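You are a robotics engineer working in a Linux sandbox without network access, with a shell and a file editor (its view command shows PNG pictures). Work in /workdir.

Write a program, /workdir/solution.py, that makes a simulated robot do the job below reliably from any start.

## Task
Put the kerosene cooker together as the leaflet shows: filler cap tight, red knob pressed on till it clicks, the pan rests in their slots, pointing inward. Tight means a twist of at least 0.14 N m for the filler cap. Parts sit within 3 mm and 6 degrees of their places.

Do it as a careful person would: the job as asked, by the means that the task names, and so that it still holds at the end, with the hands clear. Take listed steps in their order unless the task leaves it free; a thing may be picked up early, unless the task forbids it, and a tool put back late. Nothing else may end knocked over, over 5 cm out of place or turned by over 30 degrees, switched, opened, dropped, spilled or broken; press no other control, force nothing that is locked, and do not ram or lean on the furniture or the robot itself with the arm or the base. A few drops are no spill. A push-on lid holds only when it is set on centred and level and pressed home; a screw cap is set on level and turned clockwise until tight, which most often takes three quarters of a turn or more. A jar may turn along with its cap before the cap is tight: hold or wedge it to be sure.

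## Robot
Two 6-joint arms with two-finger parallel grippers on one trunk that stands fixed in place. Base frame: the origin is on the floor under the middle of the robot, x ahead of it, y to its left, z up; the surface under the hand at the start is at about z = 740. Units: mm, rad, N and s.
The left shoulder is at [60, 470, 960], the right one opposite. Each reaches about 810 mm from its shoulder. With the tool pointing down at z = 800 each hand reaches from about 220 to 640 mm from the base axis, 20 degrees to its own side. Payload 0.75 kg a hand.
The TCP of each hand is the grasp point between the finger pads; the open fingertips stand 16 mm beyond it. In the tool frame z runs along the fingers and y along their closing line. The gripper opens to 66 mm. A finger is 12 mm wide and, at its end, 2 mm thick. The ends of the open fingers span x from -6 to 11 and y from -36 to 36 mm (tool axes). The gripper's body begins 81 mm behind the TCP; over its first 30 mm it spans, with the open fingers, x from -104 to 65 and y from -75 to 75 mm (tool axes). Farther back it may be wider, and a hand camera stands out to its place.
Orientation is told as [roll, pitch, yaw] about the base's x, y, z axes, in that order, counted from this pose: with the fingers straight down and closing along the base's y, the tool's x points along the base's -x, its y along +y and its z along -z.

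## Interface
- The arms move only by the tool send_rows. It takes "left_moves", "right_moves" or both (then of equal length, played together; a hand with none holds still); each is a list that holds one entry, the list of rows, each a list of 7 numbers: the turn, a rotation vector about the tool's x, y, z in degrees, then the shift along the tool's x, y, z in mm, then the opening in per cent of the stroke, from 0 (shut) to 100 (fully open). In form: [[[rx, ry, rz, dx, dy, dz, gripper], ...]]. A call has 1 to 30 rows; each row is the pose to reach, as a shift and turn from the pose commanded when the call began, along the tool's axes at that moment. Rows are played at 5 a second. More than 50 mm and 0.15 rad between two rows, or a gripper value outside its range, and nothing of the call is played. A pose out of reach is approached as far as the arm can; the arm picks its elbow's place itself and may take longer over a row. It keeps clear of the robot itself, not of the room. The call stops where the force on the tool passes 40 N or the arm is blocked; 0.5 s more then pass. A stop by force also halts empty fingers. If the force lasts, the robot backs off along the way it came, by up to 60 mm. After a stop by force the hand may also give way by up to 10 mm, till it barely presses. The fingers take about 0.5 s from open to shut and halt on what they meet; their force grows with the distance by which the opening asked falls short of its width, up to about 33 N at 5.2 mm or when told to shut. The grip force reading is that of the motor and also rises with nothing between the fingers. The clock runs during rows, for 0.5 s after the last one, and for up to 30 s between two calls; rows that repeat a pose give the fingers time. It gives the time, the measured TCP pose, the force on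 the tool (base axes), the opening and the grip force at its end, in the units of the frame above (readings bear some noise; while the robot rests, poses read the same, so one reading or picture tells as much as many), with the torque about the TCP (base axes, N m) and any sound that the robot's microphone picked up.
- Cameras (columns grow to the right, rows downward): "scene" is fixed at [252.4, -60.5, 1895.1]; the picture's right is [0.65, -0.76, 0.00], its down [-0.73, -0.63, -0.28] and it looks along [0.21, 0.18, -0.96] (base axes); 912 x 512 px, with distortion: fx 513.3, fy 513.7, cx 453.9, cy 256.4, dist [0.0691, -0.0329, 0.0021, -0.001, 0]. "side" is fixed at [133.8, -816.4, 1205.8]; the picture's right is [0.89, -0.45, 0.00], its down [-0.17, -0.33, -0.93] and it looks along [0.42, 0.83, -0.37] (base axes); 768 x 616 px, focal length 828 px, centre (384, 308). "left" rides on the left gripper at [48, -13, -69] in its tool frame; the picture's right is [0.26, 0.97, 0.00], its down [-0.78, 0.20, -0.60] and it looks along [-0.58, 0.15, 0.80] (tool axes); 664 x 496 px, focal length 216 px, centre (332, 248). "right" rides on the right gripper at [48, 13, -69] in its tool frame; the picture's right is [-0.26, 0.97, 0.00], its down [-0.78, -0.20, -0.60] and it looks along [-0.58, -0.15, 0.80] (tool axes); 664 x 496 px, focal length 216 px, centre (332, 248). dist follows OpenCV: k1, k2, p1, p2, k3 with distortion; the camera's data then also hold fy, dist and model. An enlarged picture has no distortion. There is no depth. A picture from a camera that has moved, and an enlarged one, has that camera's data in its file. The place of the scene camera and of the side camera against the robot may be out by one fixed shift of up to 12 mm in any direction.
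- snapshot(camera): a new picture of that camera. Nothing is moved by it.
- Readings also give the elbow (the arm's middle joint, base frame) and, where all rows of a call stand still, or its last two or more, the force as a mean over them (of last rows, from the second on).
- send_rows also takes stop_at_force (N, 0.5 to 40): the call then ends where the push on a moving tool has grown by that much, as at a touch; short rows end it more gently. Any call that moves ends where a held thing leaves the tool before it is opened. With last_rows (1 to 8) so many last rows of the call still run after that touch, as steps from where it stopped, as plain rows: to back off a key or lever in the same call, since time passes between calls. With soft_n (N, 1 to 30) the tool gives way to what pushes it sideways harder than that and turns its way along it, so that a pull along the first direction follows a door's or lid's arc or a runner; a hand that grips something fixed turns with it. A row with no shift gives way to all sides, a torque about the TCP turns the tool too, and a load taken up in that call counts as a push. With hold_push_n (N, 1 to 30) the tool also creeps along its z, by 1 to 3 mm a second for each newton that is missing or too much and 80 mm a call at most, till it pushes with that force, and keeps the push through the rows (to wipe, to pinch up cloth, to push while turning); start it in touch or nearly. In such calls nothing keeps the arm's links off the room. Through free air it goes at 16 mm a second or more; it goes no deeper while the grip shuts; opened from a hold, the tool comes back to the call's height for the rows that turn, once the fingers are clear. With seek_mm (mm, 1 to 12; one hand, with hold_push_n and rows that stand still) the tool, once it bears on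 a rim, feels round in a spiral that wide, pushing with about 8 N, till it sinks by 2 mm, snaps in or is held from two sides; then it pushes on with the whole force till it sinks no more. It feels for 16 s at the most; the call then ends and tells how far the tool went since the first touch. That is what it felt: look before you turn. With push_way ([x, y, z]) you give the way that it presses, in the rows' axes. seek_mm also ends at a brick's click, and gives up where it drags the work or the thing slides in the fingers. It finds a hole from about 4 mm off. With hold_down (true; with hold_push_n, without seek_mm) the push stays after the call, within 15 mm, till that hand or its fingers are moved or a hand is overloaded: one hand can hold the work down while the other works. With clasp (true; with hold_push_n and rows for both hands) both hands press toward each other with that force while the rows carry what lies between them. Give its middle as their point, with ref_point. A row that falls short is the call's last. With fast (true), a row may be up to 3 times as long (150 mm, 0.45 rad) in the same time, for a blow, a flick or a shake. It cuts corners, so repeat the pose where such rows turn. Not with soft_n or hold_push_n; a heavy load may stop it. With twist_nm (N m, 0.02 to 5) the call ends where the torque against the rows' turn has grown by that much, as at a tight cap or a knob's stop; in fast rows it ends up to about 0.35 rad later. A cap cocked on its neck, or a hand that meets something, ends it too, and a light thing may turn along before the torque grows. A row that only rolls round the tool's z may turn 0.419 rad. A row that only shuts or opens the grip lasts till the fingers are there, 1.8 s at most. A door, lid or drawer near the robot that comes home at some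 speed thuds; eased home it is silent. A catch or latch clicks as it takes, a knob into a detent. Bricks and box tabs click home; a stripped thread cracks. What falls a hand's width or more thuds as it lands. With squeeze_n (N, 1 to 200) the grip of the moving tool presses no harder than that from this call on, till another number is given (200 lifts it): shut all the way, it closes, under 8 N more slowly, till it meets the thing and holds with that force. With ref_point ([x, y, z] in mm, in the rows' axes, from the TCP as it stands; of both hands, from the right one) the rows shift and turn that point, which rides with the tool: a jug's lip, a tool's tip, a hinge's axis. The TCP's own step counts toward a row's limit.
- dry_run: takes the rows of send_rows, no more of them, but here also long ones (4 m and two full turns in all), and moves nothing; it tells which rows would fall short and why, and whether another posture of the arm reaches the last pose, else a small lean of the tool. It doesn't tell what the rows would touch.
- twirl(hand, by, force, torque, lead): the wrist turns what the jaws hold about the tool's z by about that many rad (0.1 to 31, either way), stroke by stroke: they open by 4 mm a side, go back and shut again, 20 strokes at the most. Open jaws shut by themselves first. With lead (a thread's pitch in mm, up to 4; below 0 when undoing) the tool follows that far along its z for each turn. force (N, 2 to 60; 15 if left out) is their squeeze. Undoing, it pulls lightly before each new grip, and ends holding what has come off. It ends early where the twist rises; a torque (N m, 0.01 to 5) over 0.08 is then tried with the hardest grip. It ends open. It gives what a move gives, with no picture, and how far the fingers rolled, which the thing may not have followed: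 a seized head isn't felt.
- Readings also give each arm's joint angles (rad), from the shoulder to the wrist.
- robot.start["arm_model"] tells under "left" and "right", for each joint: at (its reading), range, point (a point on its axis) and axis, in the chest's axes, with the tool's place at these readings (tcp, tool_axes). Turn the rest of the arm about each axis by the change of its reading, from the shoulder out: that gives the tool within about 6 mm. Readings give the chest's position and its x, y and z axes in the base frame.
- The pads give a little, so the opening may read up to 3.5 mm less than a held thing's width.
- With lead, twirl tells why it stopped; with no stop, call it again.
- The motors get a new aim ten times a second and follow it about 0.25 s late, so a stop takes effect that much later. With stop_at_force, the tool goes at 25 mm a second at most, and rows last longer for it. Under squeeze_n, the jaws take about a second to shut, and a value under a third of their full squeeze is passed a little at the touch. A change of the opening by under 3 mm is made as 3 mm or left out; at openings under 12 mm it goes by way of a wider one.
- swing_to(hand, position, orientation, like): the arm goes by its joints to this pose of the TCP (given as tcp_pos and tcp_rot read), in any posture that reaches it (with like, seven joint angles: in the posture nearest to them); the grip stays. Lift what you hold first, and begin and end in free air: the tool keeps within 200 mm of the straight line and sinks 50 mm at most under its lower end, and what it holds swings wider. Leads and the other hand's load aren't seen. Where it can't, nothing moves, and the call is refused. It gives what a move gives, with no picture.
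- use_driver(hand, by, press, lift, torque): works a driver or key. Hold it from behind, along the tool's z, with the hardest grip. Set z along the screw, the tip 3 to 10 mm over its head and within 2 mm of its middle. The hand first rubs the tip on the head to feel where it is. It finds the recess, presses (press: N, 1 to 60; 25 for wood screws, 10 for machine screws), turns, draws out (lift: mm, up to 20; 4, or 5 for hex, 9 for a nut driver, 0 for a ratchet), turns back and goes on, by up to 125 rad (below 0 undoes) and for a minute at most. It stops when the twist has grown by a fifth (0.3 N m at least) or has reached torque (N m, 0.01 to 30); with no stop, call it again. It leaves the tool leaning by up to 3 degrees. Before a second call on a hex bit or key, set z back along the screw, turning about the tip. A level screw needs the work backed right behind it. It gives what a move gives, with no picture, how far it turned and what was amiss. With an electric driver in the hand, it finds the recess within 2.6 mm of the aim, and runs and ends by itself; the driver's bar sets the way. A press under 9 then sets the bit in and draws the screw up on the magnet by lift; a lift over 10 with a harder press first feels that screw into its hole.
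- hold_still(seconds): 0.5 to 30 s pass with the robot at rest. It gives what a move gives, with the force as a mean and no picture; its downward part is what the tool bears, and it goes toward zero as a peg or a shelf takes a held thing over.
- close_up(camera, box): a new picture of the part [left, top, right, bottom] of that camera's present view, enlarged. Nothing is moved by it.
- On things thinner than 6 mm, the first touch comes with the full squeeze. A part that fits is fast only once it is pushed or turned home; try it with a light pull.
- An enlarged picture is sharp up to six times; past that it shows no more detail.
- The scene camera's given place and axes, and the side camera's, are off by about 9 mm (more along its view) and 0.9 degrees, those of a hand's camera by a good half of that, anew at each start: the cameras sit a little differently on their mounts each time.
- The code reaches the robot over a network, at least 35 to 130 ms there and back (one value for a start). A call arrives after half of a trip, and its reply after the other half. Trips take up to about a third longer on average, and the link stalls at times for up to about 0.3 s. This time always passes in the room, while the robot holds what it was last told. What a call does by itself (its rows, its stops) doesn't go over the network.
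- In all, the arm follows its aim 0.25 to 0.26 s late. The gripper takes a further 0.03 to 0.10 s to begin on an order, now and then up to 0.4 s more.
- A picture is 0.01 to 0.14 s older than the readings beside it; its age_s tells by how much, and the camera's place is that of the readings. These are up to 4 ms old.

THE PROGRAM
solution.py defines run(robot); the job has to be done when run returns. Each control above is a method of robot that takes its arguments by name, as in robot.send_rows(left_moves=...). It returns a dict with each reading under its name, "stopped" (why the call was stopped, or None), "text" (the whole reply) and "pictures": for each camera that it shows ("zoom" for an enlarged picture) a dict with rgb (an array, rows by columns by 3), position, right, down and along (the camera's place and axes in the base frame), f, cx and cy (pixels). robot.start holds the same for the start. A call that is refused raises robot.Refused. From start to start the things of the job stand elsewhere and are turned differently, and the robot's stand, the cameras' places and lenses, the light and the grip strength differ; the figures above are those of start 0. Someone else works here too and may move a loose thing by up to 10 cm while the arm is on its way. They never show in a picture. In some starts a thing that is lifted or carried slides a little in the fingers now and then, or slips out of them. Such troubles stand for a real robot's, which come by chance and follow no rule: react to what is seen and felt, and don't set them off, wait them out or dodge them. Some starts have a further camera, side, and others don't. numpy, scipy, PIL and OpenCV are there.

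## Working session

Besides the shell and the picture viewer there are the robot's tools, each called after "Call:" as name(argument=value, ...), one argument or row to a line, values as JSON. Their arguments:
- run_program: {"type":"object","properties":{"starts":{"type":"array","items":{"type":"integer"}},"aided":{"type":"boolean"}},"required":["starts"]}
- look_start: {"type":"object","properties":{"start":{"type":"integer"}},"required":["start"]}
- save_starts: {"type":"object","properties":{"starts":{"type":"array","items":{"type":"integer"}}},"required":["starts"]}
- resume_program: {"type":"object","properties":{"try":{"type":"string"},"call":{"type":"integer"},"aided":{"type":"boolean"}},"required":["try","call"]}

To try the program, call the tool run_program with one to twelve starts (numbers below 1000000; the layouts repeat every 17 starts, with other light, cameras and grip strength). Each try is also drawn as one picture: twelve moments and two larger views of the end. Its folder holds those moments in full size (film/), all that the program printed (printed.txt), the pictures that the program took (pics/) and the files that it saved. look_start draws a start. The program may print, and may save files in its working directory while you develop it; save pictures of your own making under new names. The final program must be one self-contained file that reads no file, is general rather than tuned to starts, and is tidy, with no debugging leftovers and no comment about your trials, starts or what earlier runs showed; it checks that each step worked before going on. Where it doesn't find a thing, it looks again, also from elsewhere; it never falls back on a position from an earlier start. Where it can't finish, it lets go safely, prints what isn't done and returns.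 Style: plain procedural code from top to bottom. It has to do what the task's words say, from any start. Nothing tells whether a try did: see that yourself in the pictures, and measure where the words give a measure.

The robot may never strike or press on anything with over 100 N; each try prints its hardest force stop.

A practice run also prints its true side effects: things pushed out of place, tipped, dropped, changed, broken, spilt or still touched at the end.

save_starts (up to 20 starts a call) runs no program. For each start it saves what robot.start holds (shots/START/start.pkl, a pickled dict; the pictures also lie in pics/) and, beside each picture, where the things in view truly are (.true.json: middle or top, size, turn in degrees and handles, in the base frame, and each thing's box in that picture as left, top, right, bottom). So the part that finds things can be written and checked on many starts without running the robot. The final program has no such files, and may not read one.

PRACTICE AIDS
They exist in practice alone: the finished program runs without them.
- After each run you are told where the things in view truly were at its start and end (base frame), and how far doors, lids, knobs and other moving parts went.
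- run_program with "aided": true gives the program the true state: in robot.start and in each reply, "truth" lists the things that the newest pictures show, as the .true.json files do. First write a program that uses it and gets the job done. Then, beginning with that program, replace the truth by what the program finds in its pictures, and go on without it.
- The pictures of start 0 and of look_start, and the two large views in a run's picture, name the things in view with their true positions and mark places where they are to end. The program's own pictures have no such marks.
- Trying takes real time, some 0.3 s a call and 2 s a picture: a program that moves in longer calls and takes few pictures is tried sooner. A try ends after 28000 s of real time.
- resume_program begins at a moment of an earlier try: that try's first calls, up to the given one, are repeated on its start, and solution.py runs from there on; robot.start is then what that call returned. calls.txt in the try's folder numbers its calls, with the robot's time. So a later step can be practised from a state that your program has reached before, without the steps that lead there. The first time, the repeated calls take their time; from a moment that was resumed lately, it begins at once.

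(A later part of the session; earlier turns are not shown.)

View /workdir/runs/002_start0/pics/001_zoom.png

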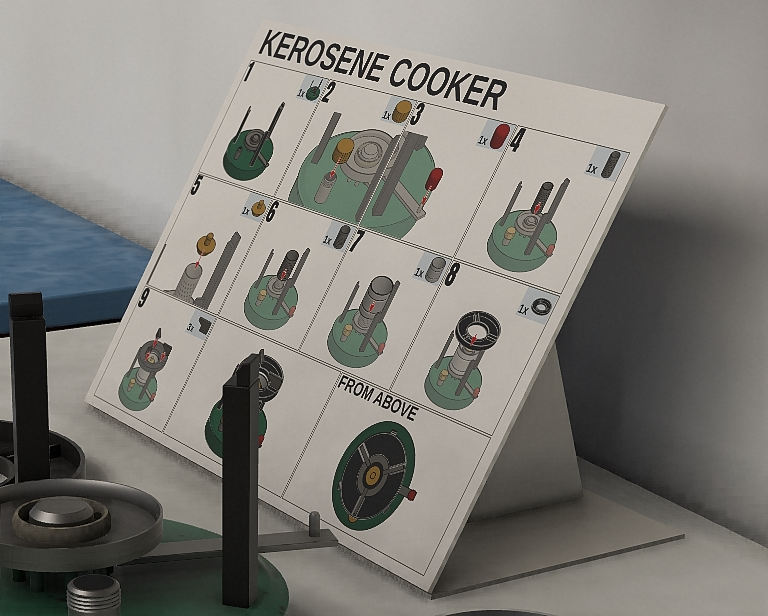

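View /workdir/runs/002_start0/pics/002_zoom.png

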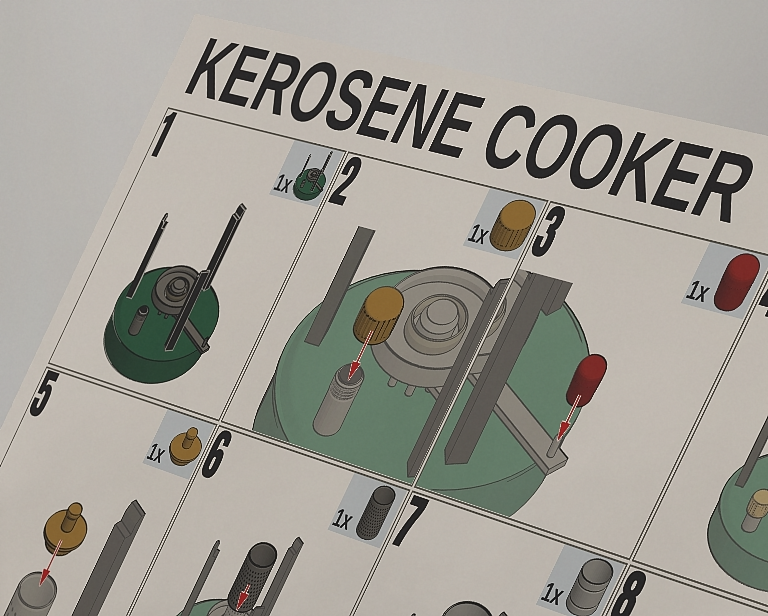

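View /workdir/runs/002_start0/pics/004_zoom.png

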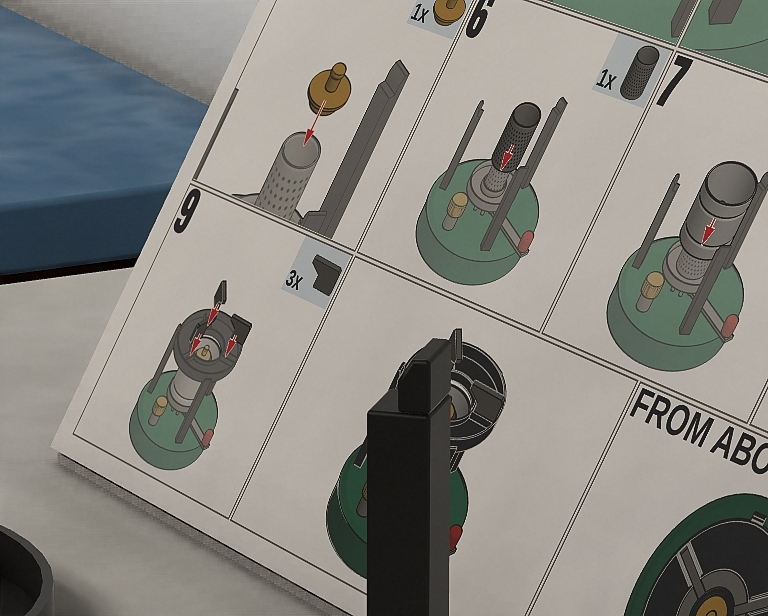

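View /workdir/runs/002_start0/pics/005_zoom.png

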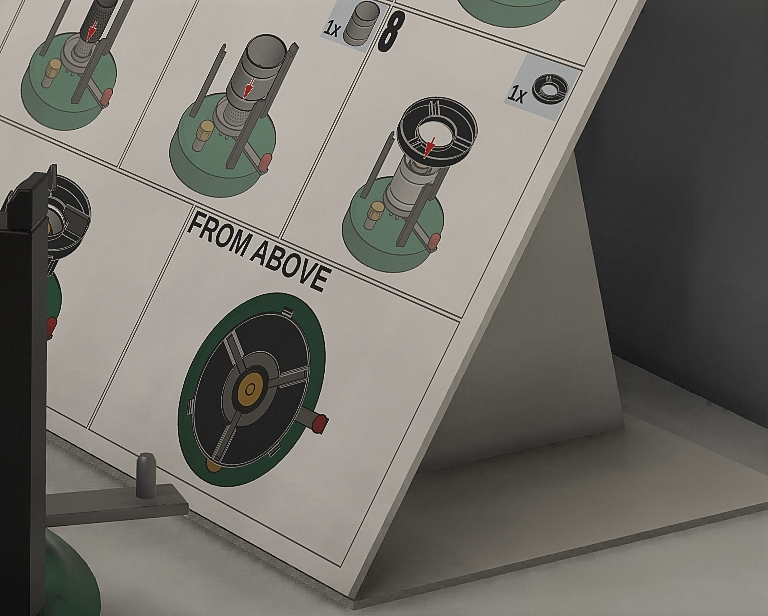

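View /workdir/runs/002_start0/pics/007_zoom.png

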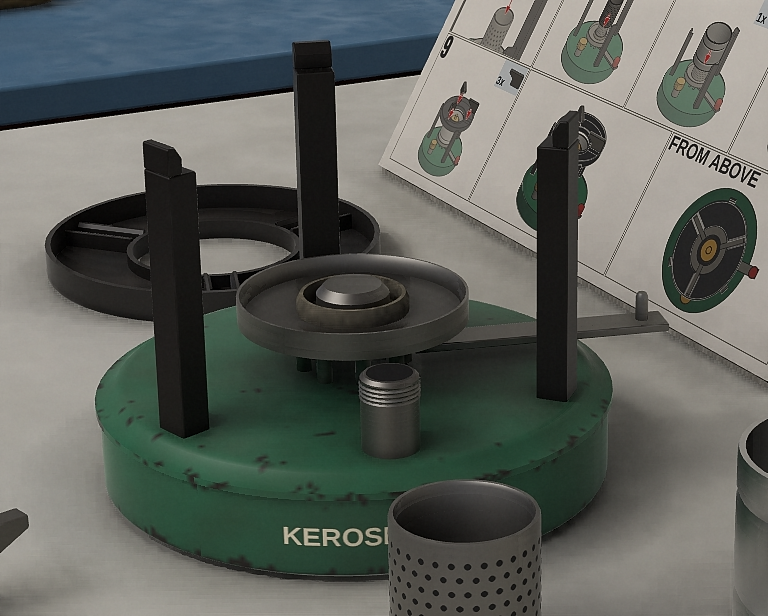

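View /workdir/runs/002_start0/pics/008_zoom.png

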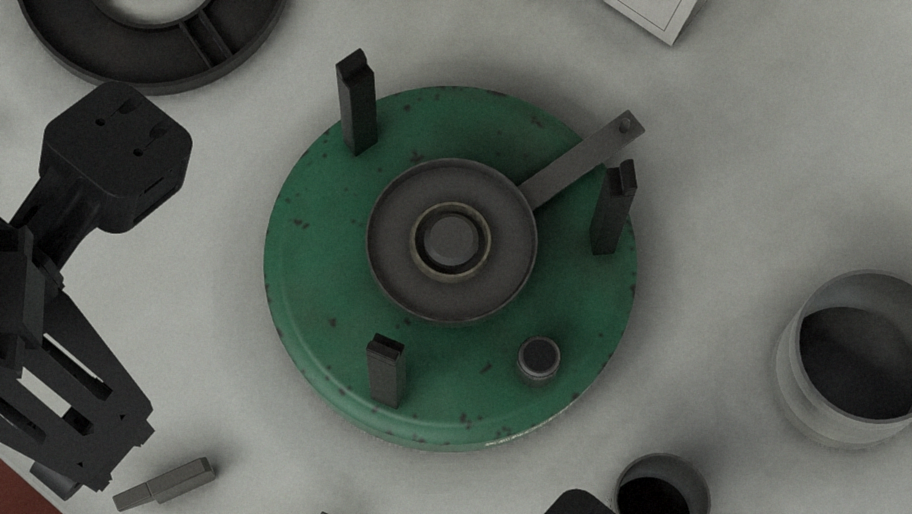

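View /workdir/runs/002_start0/pics/009_zoom.png

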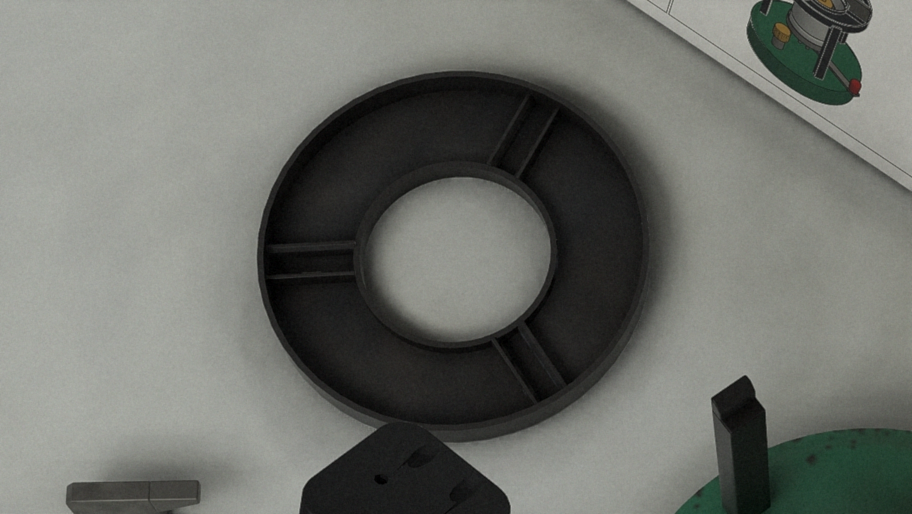

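View /workdir/runs/002_start0/pics/010_zoom.png

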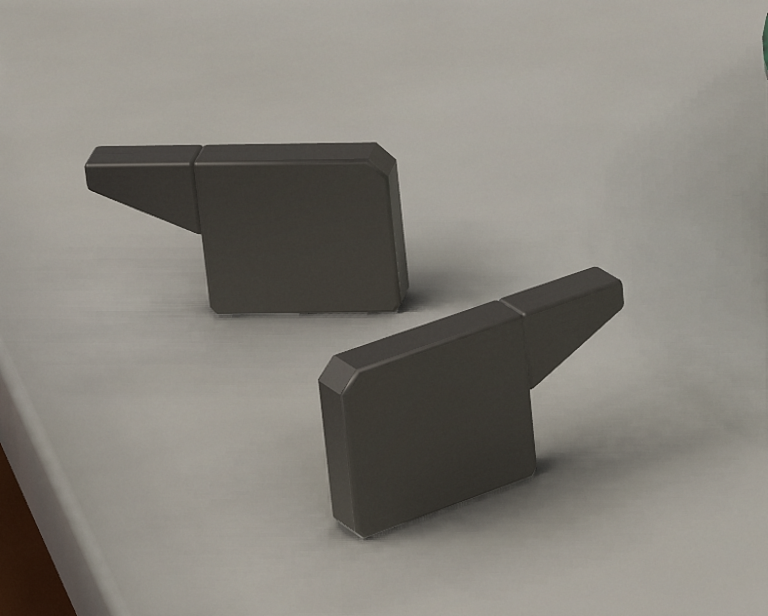

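View /workdir/runs/002_start0/film.png

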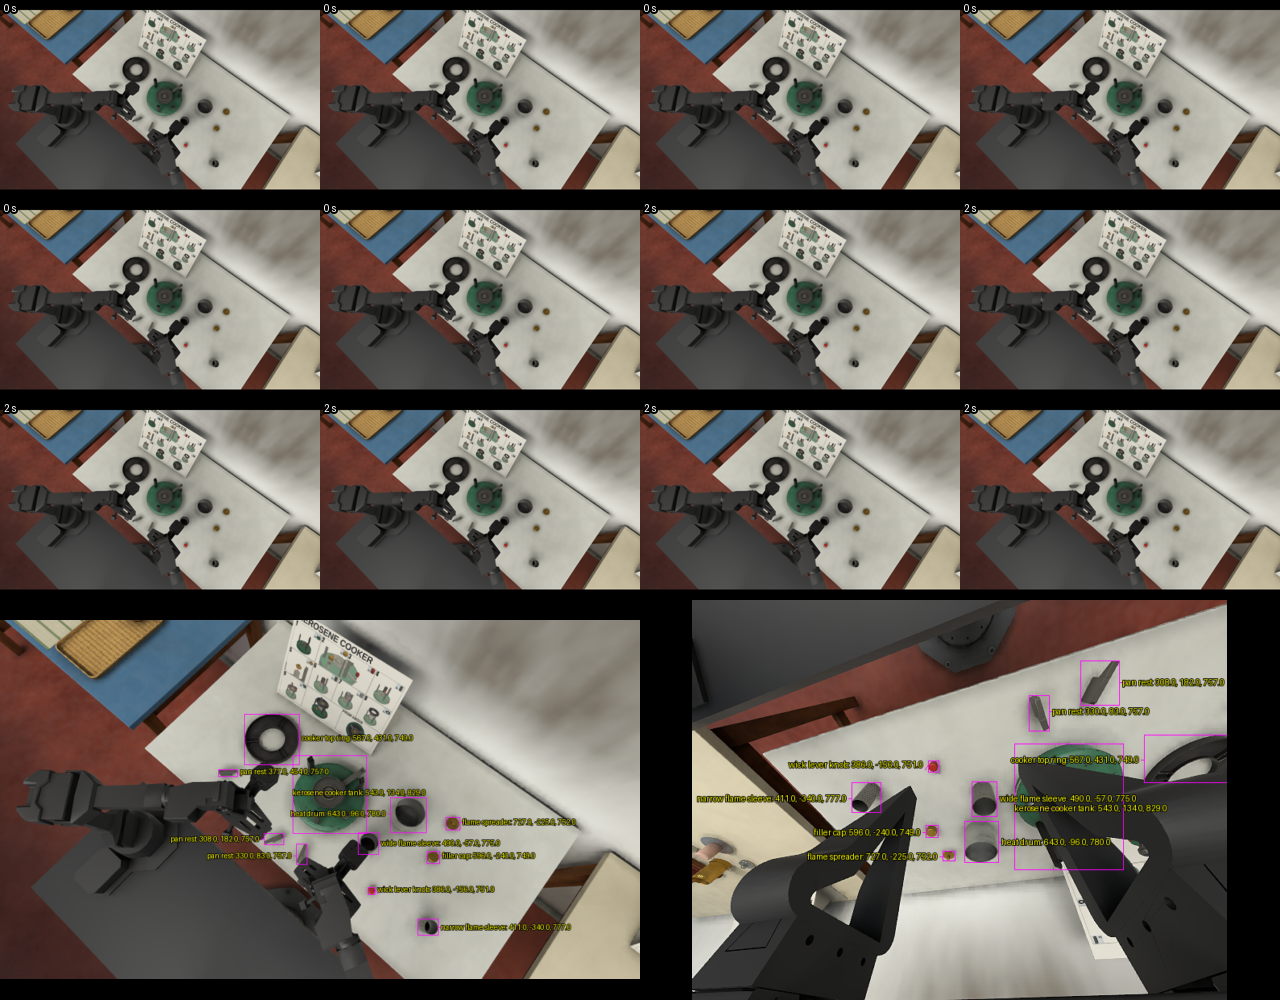

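```bash
cd /workdir; mkdir -p tmp; cat > tmp/ov.py <<'EOF'
import json, pickle, numpy as np, cv2
ims=[]
for s in range(17):
    d=pickle.load(open(f'shots/{s}/start.pkl','rb'))
    things={}
    al=[]
    for c in ('scene','left','right','side'):
        try: t=json.load(open(f'shots/{s}/pics/000_{c}.true.json'))['things']
        except FileNotFoundError: continue
        for x in t:
            things[(x['name'],tuple(x['centre']))]=x
    print('== start',s, list(d['pictures'].keys()), 'scene',d['pictures']['scene']['position'],d['pictures']['scene']['along'],d['pictures']['scene']['f'], d['pictures']['scene']['rgb'].shape, 'L',d['left_tcp_pos'],'R',d['right_tcp_pos'], 'chest', d['chest position'])
    for k,x in sorted(things.items()):
        print('   ',x['name'][:18].ljust(18),x['centre'],x['size'],x['yaw'],x['foot_top_z'])
    ims.append(cv2.resize(d['pictures']['scene']['rgb'][:,:,::-1],(608,341),interpolation=cv2.INTER_AREA))
ims.append(ims[0]*0)
for k in range(2):
    cv2.imwrite(f'tmp/ov{k}.png',np.vstack([np.hstack(ims[k*9+i*3:k*9+i*3+3]) for i in range(3)]))
EOF
python3 tmp/ov.py
```

```text
== start 0 ['scene', 'right', 'left', 'side'] scene [ 252.4  -60.5 1895.1] [ 0.2087  0.1804 -0.9612] 513.3 (512, 912, 3) L [294.3, 196.7, 1094.9] R [283.8, -52.5, 1055.1] chest [-0.2, 0.1, 960.2]
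    cooker top ring    [567.0, 431.0, 749.0] [188.0, 188.0, 18.0] 104.0 [740.0, 758.0]
    filler cap         [596.0, -240.0, 749.0] [34.0, 34.0, 18.0] -21.0 [740.0, 758.0]
    flame spreader     [727.0, -225.0, 752.0] [42.0, 42.0, 24.0] -47.0 [740.0, 764.0]
    heat drum          [643.0, -96.0, 780.0] [96.0, 96.0, 80.0] -105.0 [740.0, 820.0]
    kerosene cooker ta [543.0, 134.0, 829.0] [263.0, 234.0, 177.0] -13.0 [740.0, 917.0]
    narrow flame sleev [411.0, -340.0, 777.0] [40.0, 40.0, 75.0] -26.0 [740.0, 815.0]
    pan rest           [308.0, 182.0, 757.0] [62.0, 10.0, 35.0] -25.0 [740.0, 775.0]
    pan rest           [330.0, 83.0, 757.0] [62.0, 10.0, 35.0] -164.0 [740.0, 775.0]
    pan rest           [377.0, 454.0, 757.0] [62.0, 10.0, 35.0] 131.0 [740.0, 775.0]
    wick lever knob    [386.0, -156.0, 751.0] [22.0, 22.0, 22.0] -19.0 [740.0, 762.0]
    wide flame sleeve  [490.0, -57.0, 775.0] [58.0, 58.0, 70.0] -86.0 [740.0, 810.0]
== start 1 ['scene', 'right', 'left', 'side'] scene [ 724.8  139.7 2216.4] [-0.1581 -0.0705 -0.9849] 673.0 (512, 912, 3) L [345.1, 76.1, 1010.1] R [351.3, -226.1, 1035.2] chest [-0.1, 0.2, 960.1]
    cooker top ring    [537.0, 225.0, 749.0] [188.0, 188.0, 18.0] -89.0 [740.0, 758.0]
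    filler cap         [489.0, -214.0, 749.0] [34.0, 34.0, 18.0] 28.0 [740.0, 758.0]
    flame spreader     [534.0, -333.0, 752.0] [42.0, 42.0, 24.0] -63.0 [740.0, 764.0]
    heat drum          [689.0, -344.0, 780.0] [96.0, 96.0, 80.0] 98.0 [740.0, 820.0]
    kerosene cooker ta [419.0, -10.0, 829.0] [263.0, 234.0, 177.0] 180.0 [740.0, 917.0]
    narrow flame sleev [428.0, -298.0, 777.0] [40.0, 40.0, 75.0] 51.0 [740.0, 815.0]
    pan rest           [349.0, 207.0, 757.0] [62.0, 10.0, 35.0] -50.0 [740.0, 775.0]
    pan rest           [399.0, 295.0, 757.0] [62.0, 10.0, 35.0] 121.0 [740.0, 775.0]
    pan rest           [433.0, 407.0, 757.0] [62.0, 10.0, 35.0] -140.0 [740.0, 775.0]
    wick lever knob    [350.0, -221.0, 751.0] [22.0, 22.0, 22.0] -79.0 [740.0, 762.0]
    wide flame sleeve  [645.0, -157.0, 775.0] [58.0, 58.0, 70.0] 174.0 [740.0, 810.0]
== start 2 ['scene', 'right', 'left', 'side'] scene [ 292.     8.4 1891.8] [ 0.1478  0.0176 -0.9889] 573.1 (512, 912, 3) L [349.0, 50.6, 1004.7] R [340.8, -242.7, 1085.3] chest [-0.0, 0.0, 959.9]
    cooker top ring    [588.0, 298.0, 749.0] [188.0, 188.0, 18.0] 88.0 [740.0, 758.0]
    filler cap         [360.0, -277.0, 749.0] [34.0, 34.0, 18.0] 148.0 [740.0, 758.0]
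    flame spreader     [534.0, -314.0, 752.0] [42.0, 42.0, 24.0] -152.0 [740.0, 764.0]
    heat drum          [658.0, -515.0, 780.0] [96.0, 96.0, 80.0] -156.0 [740.0, 820.0]
    kerosene cooker ta [589.0, -80.0, 829.0] [263.0, 234.0, 177.0] -99.0 [740.0, 917.0]
    narrow flame sleev [358.0, -175.0, 777.0] [40.0, 40.0, 75.0] -80.0 [740.0, 815.0]
    pan rest           [376.0, 206.0, 757.0] [62.0, 10.0, 35.0] 101.0 [740.0, 775.0]
    pan rest           [435.0, 282.0, 757.0] [62.0, 10.0, 35.0] 99.0 [740.0, 775.0]
    pan rest           [456.0, 108.0, 757.0] [62.0, 10.0, 35.0] 138.0 [740.0, 775.0]
    wick lever knob    [645.0, -298.0, 751.0] [22.0, 22.0, 22.0] 44.0 [740.0, 762.0]
    wide flame sleeve  [589.0, -397.0, 775.0] [58.0, 58.0, 70.0] -160.0 [740.0, 810.0]
== start 3 ['scene', 'right', 'left', 'side'] scene [ 192.5 -326.8 1869.2] [ 0.1955  0.3333 -0.9223] 478.5 (512, 912, 3) L [340.8, 91.6, 1013.9] R [311.4, -166.8, 1053.4] chest [0.0, -0.1, 959.9]
    cooker top ring    [595.0, 270.0, 749.0] [188.0, 188.0, 18.0] -91.0 [740.0, 758.0]
    filler cap         [666.0, -364.0, 749.0] [34.0, 34.0, 18.0] -85.0 [740.0, 758.0]
    flame spreader     [371.0, -374.0, 752.0] [42.0, 42.0, 24.0] 170.0 [740.0, 764.0]
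    heat drum          [495.0, -310.0, 780.0] [96.0, 96.0, 80.0] 77.0 [740.0, 820.0]
    kerosene cooker ta [485.0, -58.0, 829.0] [263.0, 234.0, 177.0] -79.0 [740.0, 917.0]
    narrow flame sleev [354.0, -252.0, 777.0] [40.0, 40.0, 75.0] -172.0 [740.0, 815.0]
    pan rest           [298.0, 170.0, 757.0] [62.0, 10.0, 35.0] -120.0 [740.0, 775.0]
    pan rest           [397.0, 246.0, 757.0] [62.0, 10.0, 35.0] -91.0 [740.0, 775.0]
    pan rest           [469.0, 213.0, 757.0] [62.0, 10.0, 35.0] -91.0 [740.0, 775.0]
    wick lever knob    [657.0, -172.0, 751.0] [22.0, 22.0, 22.0] 86.0 [740.0, 762.0]
    wide flame sleeve  [475.0, -436.0, 775.0] [58.0, 58.0, 70.0] 162.0 [740.0, 810.0]
== start 4 ['scene', 'right', 'left', 'side'] scene [  49.7  -19.5 1881.3] [ 0.3922  0.039  -0.919 ] 673.0 (512, 912, 3) L [331.2, 121.3, 994.8] R [333.2, -114.9, 1006.5] chest [-0.1, 0.0, 960.0]
    cooker top ring    [557.0, 395.0, 749.0] [188.0, 188.0, 18.0] 32.0 [740.0, 758.0]
    filler cap         [627.0, -384.0, 749.0] [34.0, 34.0, 18.0] 103.0 [740.0, 758.0]
    flame spreader     [454.0, -404.0, 752.0] [42.0, 42.0, 24.0] 65.0 [740.0, 764.0]
    heat drum          [591.0, -249.0, 780.0] [96.0, 96.0, 80.0] -157.0 [740.0, 820.0]
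    kerosene cooker ta [472.0, 67.0, 829.0] [263.0, 234.0, 177.0] -90.0 [740.0, 917.0]
    narrow flame sleev [349.0, -278.0, 777.0] [40.0, 40.0, 75.0] -19.0 [740.0, 815.0]
    pan rest           [301.0, 215.0, 757.0] [62.0, 10.0, 35.0] -117.0 [740.0, 775.0]
    pan rest           [376.0, 443.0, 757.0] [62.0, 10.0, 35.0] 61.0 [740.0, 775.0]
    pan rest           [381.0, 247.0, 757.0] [62.0, 10.0, 35.0] 56.0 [740.0, 775.0]
    wick lever knob    [295.0, -126.0, 751.0] [22.0, 22.0, 22.0] 177.0 [740.0, 762.0]
    wide flame sleeve  [391.0, -152.0, 775.0] [58.0, 58.0, 70.0] 63.0 [740.0, 810.0]
== start 5 ['scene', 'right', 'left', 'side'] scene [ -14.8  159.1 2229.6] [ 0.284  -0.0388 -0.9581] 673.0 (512, 912, 3) L [332.3, 119.9, 996.4] R [324.2, -140.0, 1035.4] chest [-0.0, 0.1, 959.9]
    cooker top ring    [508.0, 410.0, 749.0] [188.0, 188.0, 18.0] -113.0 [740.0, 758.0]
    filler cap         [370.0, -195.0, 749.0] [34.0, 34.0, 18.0] -148.0 [740.0, 758.0]
    flame spreader     [581.0, -359.0, 752.0] [42.0, 42.0, 24.0] -12.0 [740.0, 764.0]
    heat drum          [628.0, -191.0, 780.0] [96.0, 96.0, 80.0] 3.0 [740.0, 820.0]
    kerosene cooker ta [546.0, 23.0, 829.0] [263.0, 234.0, 177.0] -85.0 [740.0, 917.0]
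    narrow flame sleev [389.0, -278.0, 777.0] [40.0, 40.0, 75.0] -77.0 [740.0, 815.0]
    pan rest           [318.0, 175.0, 757.0] [62.0, 10.0, 35.0] 118.0 [740.0, 775.0]
    pan rest           [344.0, 380.0, 757.0] [62.0, 10.0, 35.0] -52.0 [740.0, 775.0]
    pan rest           [588.0, 229.0, 757.0] [62.0, 10.0, 35.0] 153.0 [740.0, 775.0]
    wick lever knob    [564.0, -298.0, 751.0] [22.0, 22.0, 22.0] 23.0 [740.0, 762.0]
    wide flame sleeve  [326.0, 4.0, 775.0] [58.0, 58.0, 70.0] 166.0 [740.0, 810.0]
== start 6 ['scene', 'right', 'left', 'side'] scene [ -31.9  192.5 2182.8] [ 0.3146 -0.1041 -0.9435] 673.0 (512, 912, 3) L [347.7, 62.7, 1016.5] R [392.6, -247.8, 996.3] chest [0.0, 0.2, 960.0]
    cooker top ring    [534.0, 265.0, 749.0] [188.0, 188.0, 18.0] -39.0 [740.0, 758.0]
    filler cap         [339.0, -321.0, 749.0] [34.0, 34.0, 18.0] -173.0 [740.0, 758.0]
    flame spreader     [624.0, -251.0, 752.0] [42.0, 42.0, 24.0] 89.0 [740.0, 764.0]
    heat drum          [505.0, -327.0, 780.0] [96.0, 96.0, 80.0] 5.0 [740.0, 820.0]
    kerosene cooker ta [421.0, -82.0, 829.0] [263.0, 234.0, 177.0] 88.0 [740.0, 917.0]
    narrow flame sleev [709.0, -133.0, 777.0] [40.0, 40.0, 75.0] 76.0 [740.0, 815.0]
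    pan rest           [315.0, 196.0, 757.0] [62.0, 10.0, 35.0] 71.0 [740.0, 775.0]
    pan rest           [354.0, 416.0, 757.0] [62.0, 10.0, 35.0] 13.0 [740.0, 775.0]
    pan rest           [382.0, 93.0, 757.0] [62.0, 10.0, 35.0] 147.0 [740.0, 775.0]
    wick lever knob    [613.0, -330.0, 751.0] [22.0, 22.0, 22.0] 39.0 [740.0, 762.0]
    wide flame sleeve  [566.0, -498.0, 775.0] [58.0, 58.0, 70.0] 82.0 [740.0, 810.0]
== start 7 ['scene', 'right', 'left', 'side'] scene [ 172.8  151.4 1855.5] [ 0.3143 -0.1421 -0.9386] 540.4 (512, 912, 3) L [285.9, 36.6, 1044.7] R [365.0, -202.1, 1037.1] chest [-0.2, 0.0, 960.0]
    cooker top ring    [569.0, 235.0, 749.0] [188.0, 188.0, 18.0] -22.0 [740.0, 758.0]
    filler cap         [515.0, -241.0, 749.0] [34.0, 34.0, 18.0] -10.0 [740.0, 758.0]
    flame spreader     [648.0, -388.0, 752.0] [42.0, 42.0, 24.0] 80.0 [740.0, 764.0]
    heat drum          [497.0, -454.0, 780.0] [96.0, 96.0, 80.0] -26.0 [740.0, 820.0]
    kerosene cooker ta [486.0, -67.0, 829.0] [263.0, 234.0, 177.0] -89.0 [740.0, 917.0]
    narrow flame sleev [759.0, -264.0, 777.0] [40.0, 40.0, 75.0] -142.0 [740.0, 815.0]
    pan rest           [339.0, 132.0, 757.0] [62.0, 10.0, 35.0] -46.0 [740.0, 775.0]
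    pan rest           [362.0, 371.0, 757.0] [62.0, 10.0, 35.0] 140.0 [740.0, 775.0]
    pan rest           [419.0, 157.0, 757.0] [62.0, 10.0, 35.0] -94.0 [740.0, 775.0]
    wick lever knob    [295.0, -202.0, 751.0] [22.0, 22.0, 22.0] -179.0 [740.0, 762.0]
    wide flame sleeve  [420.0, -257.0, 775.0] [58.0, 58.0, 70.0] -107.0 [740.0, 810.0]
== start 8 ['scene', 'right', 'left', 'side'] scene [  64.1  227.4 2224.7] [ 0.2463 -0.0996 -0.9641] 671.3 (512, 912, 3) L [351.3, 29.5, 972.4] R [389.9, -311.1, 996.9] chest [-0.1, 0.1, 959.9]
    cooker top ring    [577.0, 213.0, 749.0] [188.0, 188.0, 18.0] 125.0 [740.0, 758.0]
    filler cap         [413.0, -490.0, 749.0] [34.0, 34.0, 18.0] -109.0 [740.0, 758.0]
    flame spreader     [562.0, -330.0, 752.0] [42.0, 42.0, 24.0] 164.0 [740.0, 764.0]
    heat drum          [557.0, -511.0, 780.0] [96.0, 96.0, 80.0] -104.0 [740.0, 820.0]
    kerosene cooker ta [465.0, -121.0, 829.0] [263.0, 234.0, 177.0] -179.0 [740.0, 917.0]
    narrow flame sleev [431.0, -350.0, 777.0] [40.0, 40.0, 75.0] 142.0 [740.0, 815.0]
    pan rest           [318.0, 325.0, 757.0] [62.0, 10.0, 35.0] -18.0 [740.0, 775.0]
    pan rest           [335.0, 214.0, 757.0] [62.0, 10.0, 35.0] 127.0 [740.0, 775.0]
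    pan rest           [349.0, 72.0, 757.0] [62.0, 10.0, 35.0] 116.0 [740.0, 775.0]
    wick lever knob    [363.0, -431.0, 751.0] [22.0, 22.0, 22.0] 69.0 [740.0, 762.0]
    wide flame sleeve  [681.0, -224.0, 775.0] [58.0, 58.0, 70.0] 161.0 [740.0, 810.0]
== start 9 ['scene', 'right', 'left', 'side'] scene [ 148.8  249.4 1882.8] [ 0.177  -0.154  -0.9721] 531.5 (512, 912, 3) L [284.8, 52.9, 1059.6] R [396.2, -259.0, 1010.1] chest [-0.1, -0.2, 960.1]
    cooker top ring    [487.0, 333.0, 749.0] [188.0, 188.0, 18.0] -120.0 [740.0, 758.0]
    filler cap         [341.0, -232.0, 749.0] [34.0, 34.0, 18.0] -176.0 [740.0, 758.0]
    flame spreader     [283.0, -325.0, 752.0] [42.0, 42.0, 24.0] 25.0 [740.0, 764.0]
    heat drum          [441.0, -233.0, 780.0] [96.0, 96.0, 80.0] -52.0 [740.0, 820.0]
    kerosene cooker ta [498.0, 18.0, 829.0] [263.0, 234.0, 177.0] 180.0 [740.0, 917.0]
    narrow flame sleev [451.0, -384.0, 777.0] [40.0, 40.0, 75.0] 65.0 [740.0, 815.0]
    pan rest           [281.0, 302.0, 757.0] [62.0, 10.0, 35.0] -23.0 [740.0, 775.0]
    pan rest           [283.0, 183.0, 757.0] [62.0, 10.0, 35.0] 155.0 [740.0, 775.0]
    pan rest           [318.0, -92.0, 757.0] [62.0, 10.0, 35.0] -82.0 [740.0, 775.0]
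    wick lever knob    [374.0, -365.0, 751.0] [22.0, 22.0, 22.0] -138.0 [740.0, 762.0]
    wide flame sleeve  [552.0, -369.0, 775.0] [58.0, 58.0, 70.0] -12.0 [740.0, 810.0]
== start 10 ['scene', 'right', 'left', 'side'] scene [ 258.8  145.8 1853.9] [ 0.1138 -0.1019 -0.9883] 513.3 (512, 912, 3) L [391.2, 144.3, 973.8] R [318.1, -153.9, 1064.2] chest [-0.1, 0.1, 960.0]
    cooker top ring    [586.0, 287.0, 749.0] [188.0, 188.0, 18.0] -86.0 [740.0, 758.0]
    filler cap         [448.0, -298.0, 749.0] [34.0, 34.0, 18.0] 8.0 [740.0, 758.0]
    flame spreader     [320.0, -256.0, 752.0] [42.0, 42.0, 24.0] 38.0 [740.0, 764.0]
    heat drum          [548.0, -284.0, 780.0] [96.0, 96.0, 80.0] 59.0 [740.0, 820.0]
    kerosene cooker ta [549.0, -51.0, 829.0] [263.0, 234.0, 177.0] 6.0 [740.0, 917.0]
    narrow flame sleev [363.0, -176.0, 777.0] [40.0, 40.0, 75.0] -68.0 [740.0, 815.0]
    pan rest           [306.0, 179.0, 757.0] [62.0, 10.0, 35.0] -129.0 [740.0, 775.0]
    pan rest           [364.0, 369.0, 757.0] [62.0, 10.0, 35.0] 155.0 [740.0, 775.0]
    pan rest           [386.0, 299.0, 757.0] [62.0, 10.0, 35.0] -55.0 [740.0, 775.0]
    wick lever knob    [346.0, -394.0, 751.0] [22.0, 22.0, 22.0] 7.0 [740.0, 762.0]
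    wide flame sleeve  [671.0, -297.0, 775.0] [58.0, 58.0, 70.0] 20.0 [740.0, 810.0]
== start 11 ['scene', 'right', 'left', 'side'] scene [ 706.   -18.3 1892.9] [-0.2621 -0.0338 -0.9645] 609.1 (512, 912, 3) L [342.3, 87.4, 972.9] R [301.6, -185.1, 1088.6] chest [-0.1, 0.2, 960.0]
    cooker top ring    [565.0, 311.0, 749.0] [188.0, 188.0, 18.0] 70.0 [740.0, 758.0]
    filler cap         [579.0, -338.0, 749.0] [34.0, 34.0, 18.0] -170.0 [740.0, 758.0]
    flame spreader     [361.0, -246.0, 752.0] [42.0, 42.0, 24.0] 126.0 [740.0, 764.0]
    heat drum          [669.0, -270.0, 780.0] [96.0, 96.0, 80.0] 174.0 [740.0, 820.0]
    kerosene cooker ta [437.0, -16.0, 829.0] [263.0, 234.0, 177.0] -90.0 [740.0, 917.0]
    narrow flame sleev [555.0, -491.0, 777.0] [40.0, 40.0, 75.0] -27.0 [740.0, 815.0]
    pan rest           [319.0, 250.0, 757.0] [62.0, 10.0, 35.0] 15.0 [740.0, 775.0]
    pan rest           [404.0, 273.0, 757.0] [62.0, 10.0, 35.0] -57.0 [740.0, 775.0]
    pan rest           [617.0, -16.0, 757.0] [62.0, 10.0, 35.0] 50.0 [740.0, 775.0]
    wick lever knob    [522.0, -274.0, 751.0] [22.0, 22.0, 22.0] -99.0 [740.0, 762.0]
    wide flame sleeve  [452.0, -308.0, 775.0] [58.0, 58.0, 70.0] -176.0 [740.0, 810.0]
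== start 12 ['scene', 'right', 'left', 'side'] scene [ 705.4  -99.9 2204.6] [-0.2259  0.0761 -0.9712] 673.0 (512, 912, 3) L [333.2, 118.4, 1002.7] R [353.4, -222.7, 1039.5] chest [-0.0, 0.0, 960.2]
    cooker top ring    [584.0, 312.0, 749.0] [188.0, 188.0, 18.0] -85.0 [740.0, 758.0]
    filler cap         [476.0, -319.0, 749.0] [34.0, 34.0, 18.0] 70.0 [740.0, 758.0]
    flame spreader     [333.0, -342.0, 752.0] [42.0, 42.0, 24.0] 50.0 [740.0, 764.0]
    heat drum          [589.0, -283.0, 780.0] [96.0, 96.0, 80.0] -60.0 [740.0, 820.0]
    kerosene cooker ta [477.0, 12.0, 829.0] [263.0, 234.0, 177.0] -99.0 [740.0, 917.0]
    narrow flame sleev [386.0, -427.0, 777.0] [40.0, 40.0, 75.0] 152.0 [740.0, 815.0]
    pan rest           [310.0, -11.0, 757.0] [62.0, 10.0, 35.0] 105.0 [740.0, 775.0]
    pan rest           [342.0, 219.0, 757.0] [62.0, 10.0, 35.0] 76.0 [740.0, 775.0]
    pan rest           [406.0, 420.0, 757.0] [62.0, 10.0, 35.0] 104.0 [740.0, 775.0]
    wick lever knob    [651.0, -392.0, 751.0] [22.0, 22.0, 22.0] 156.0 [740.0, 762.0]
    wide flame sleeve  [392.0, -255.0, 775.0] [58.0, 58.0, 70.0] 118.0 [740.0, 810.0]
== start 13 ['scene', 'right', 'left', 'side'] scene [  20.5  -60.8 2065.8] [ 3.583e-01 -3.000e-04 -9.336e-01] 645.9 (512, 912, 3) L [313.8, 165.0, 1050.3] R [348.2, -687.4, 965.3] chest [0.1, -0.2, 960.1]
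    cooker top ring    [560.0, 487.0, 749.0] [188.0, 188.0, 18.0] 88.0 [740.0, 758.0]
    filler cap         [345.0, -198.0, 749.0] [34.0, 34.0, 18.0] 136.0 [740.0, 758.0]
    flame spreader     [657.0, -241.0, 752.0] [42.0, 42.0, 24.0] 122.0 [740.0, 764.0]
    heat drum          [590.0, -115.0, 780.0] [96.0, 96.0, 80.0] -35.0 [740.0, 820.0]
    kerosene cooker ta [420.0, 163.0, 829.0] [263.0, 234.0, 177.0] 79.0 [740.0, 917.0]
    narrow flame sleev [368.0, -84.0, 777.0] [40.0, 40.0, 75.0] -107.0 [740.0, 815.0]
    pan rest           [312.0, 421.0, 757.0] [62.0, 10.0, 35.0] -166.0 [740.0, 775.0]
    pan rest           [606.0, 343.0, 757.0] [62.0, 10.0, 35.0] -127.0 [740.0, 775.0]
    pan rest           [634.0, 147.0, 757.0] [62.0, 10.0, 35.0] 88.0 [740.0, 775.0]
    press piston       [600.0, -980.0, 751.0] [48.0, 48.0, 22.0] -90.0 [740.0, 761.0]
    red rice dough     [485.0, -975.0, 769.0] [39.0, 39.0, 48.0] -90.0 [745.0, 793.0]
    steel dough disc   [485.0, -975.0, 742.0] [94.0, 94.0, 5.0] 0.0 [740.0, 745.0]
    wick lever knob    [417.0, -162.0, 751.0] [22.0, 22.0, 22.0] -47.0 [740.0, 762.0]
    wide flame sleeve  [451.0, -77.0, 775.0] [58.0, 58.0, 70.0] 102.0 [740.0, 810.0]
== start 14 ['scene', 'right', 'left', 'side'] scene [ 535.    99.9 1918.8] [-0.0546 -0.0476 -0.9974] 484.4 (512, 912, 3) L [320.6, 149.5, 1038.1] R [312.7, -165.5, 1087.0] chest [-0.1, 0.2, 960.1]
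    cooker top ring    [490.0, 227.0, 749.0] [188.0, 188.0, 18.0] 92.0 [740.0, 758.0]
    filler cap         [373.0, -349.0, 749.0] [34.0, 34.0, 18.0] -168.0 [740.0, 758.0]
    flame spreader     [471.0, -209.0, 752.0] [42.0, 42.0, 24.0] -64.0 [740.0, 764.0]
    heat drum          [524.0, -352.0, 780.0] [96.0, 96.0, 80.0] 70.0 [740.0, 820.0]
    kerosene cooker ta [422.0, -26.0, 829.0] [263.0, 234.0, 177.0] -180.0 [740.0, 917.0]
    narrow flame sleev [273.0, -341.0, 777.0] [40.0, 40.0, 75.0] 112.0 [740.0, 815.0]
    pan rest           [255.0, 205.0, 757.0] [62.0, 10.0, 35.0] 8.0 [740.0, 775.0]
    pan rest           [306.0, 378.0, 757.0] [62.0, 10.0, 35.0] 77.0 [740.0, 775.0]
    pan rest           [337.0, 241.0, 757.0] [62.0, 10.0, 35.0] -128.0 [740.0, 775.0]
    wick lever knob    [672.0, -135.0, 751.0] [22.0, 22.0, 22.0] -112.0 [740.0, 762.0]
    wide flame sleeve  [387.0, -489.0, 775.0] [58.0, 58.0, 70.0] -79.0 [740.0, 810.0]
== start 15 ['scene', 'right', 'left', 'side'] scene [ 660.3  -64.3 1863.2] [-0.3112  0.0569 -0.9486] 598.3 (512, 912, 3) L [274.0, 95.7, 1085.8] R [264.1, -119.0, 1089.2] chest [0.1, 0.0, 960.0]
    cooker top ring    [541.0, 239.0, 749.0] [188.0, 188.0, 18.0] -105.0 [740.0, 758.0]
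    filler cap         [366.0, -289.0, 749.0] [34.0, 34.0, 18.0] -179.0 [740.0, 758.0]
    flame spreader     [281.0, -307.0, 752.0] [42.0, 42.0, 24.0] -54.0 [740.0, 764.0]
    heat drum          [497.0, -309.0, 780.0] [96.0, 96.0, 80.0] -62.0 [740.0, 820.0]
    kerosene cooker ta [423.0, -32.0, 829.0] [263.0, 234.0, 177.0] -88.0 [740.0, 917.0]
    narrow flame sleev [410.0, -480.0, 777.0] [40.0, 40.0, 75.0] -166.0 [740.0, 815.0]
    pan rest           [261.0, 96.0, 757.0] [62.0, 10.0, 35.0] 114.0 [740.0, 775.0]
    pan rest           [311.0, 346.0, 757.0] [62.0, 10.0, 35.0] 15.0 [740.0, 775.0]
    pan rest           [379.0, 190.0, 757.0] [62.0, 10.0, 35.0] -148.0 [740.0, 775.0]
    wick lever knob    [577.0, -159.0, 751.0] [22.0, 22.0, 22.0] -5.0 [740.0, 762.0]
    wide flame sleeve  [599.0, -83.0, 775.0] [58.0, 58.0, 70.0] -5.0 [740.0, 810.0]
== start 16 ['scene', 'right', 'left', 'side'] scene [ 331.7   36.1 1896.5] [ 0.1164  0.0364 -0.9925] 485.8 (512, 912, 3) L [288.6, 9.7, 1050.9] R [344.2, -236.6, 1096.7] chest [-0.1, 0.0, 960.0]
    cooker top ring    [541.0, 220.0, 749.0] [188.0, 188.0, 18.0] -89.0 [740.0, 758.0]
    filler cap         [383.0, -76.0, 749.0] [34.0, 34.0, 18.0] 54.0 [740.0, 758.0]
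    flame spreader     [504.0, -255.0, 752.0] [42.0, 42.0, 24.0] -142.0 [740.0, 764.0]
    heat drum          [585.0, -467.0, 780.0] [96.0, 96.0, 80.0] 106.0 [740.0, 820.0]
    kerosene cooker ta [579.0, -34.0, 829.0] [263.0, 234.0, 177.0] 7.0 [740.0, 917.0]
    narrow flame sleev [622.0, -263.0, 777.0] [40.0, 40.0, 75.0] -111.0 [740.0, 815.0]
    pan rest           [372.0, 81.0, 757.0] [62.0, 10.0, 35.0] 40.0 [740.0, 775.0]
    pan rest           [394.0, 175.0, 757.0] [62.0, 10.0, 35.0] 9.0 [740.0, 775.0]
    pan rest           [539.0, 386.0, 757.0] [62.0, 10.0, 35.0] 178.0 [740.0, 775.0]
    wick lever knob    [379.0, -403.0, 751.0] [22.0, 22.0, 22.0] -107.0 [740.0, 762.0]
    wide flame sleeve  [403.0, -254.0, 775.0] [58.0, 58.0, 70.0] -74.0 [740.0, 810.0]
```

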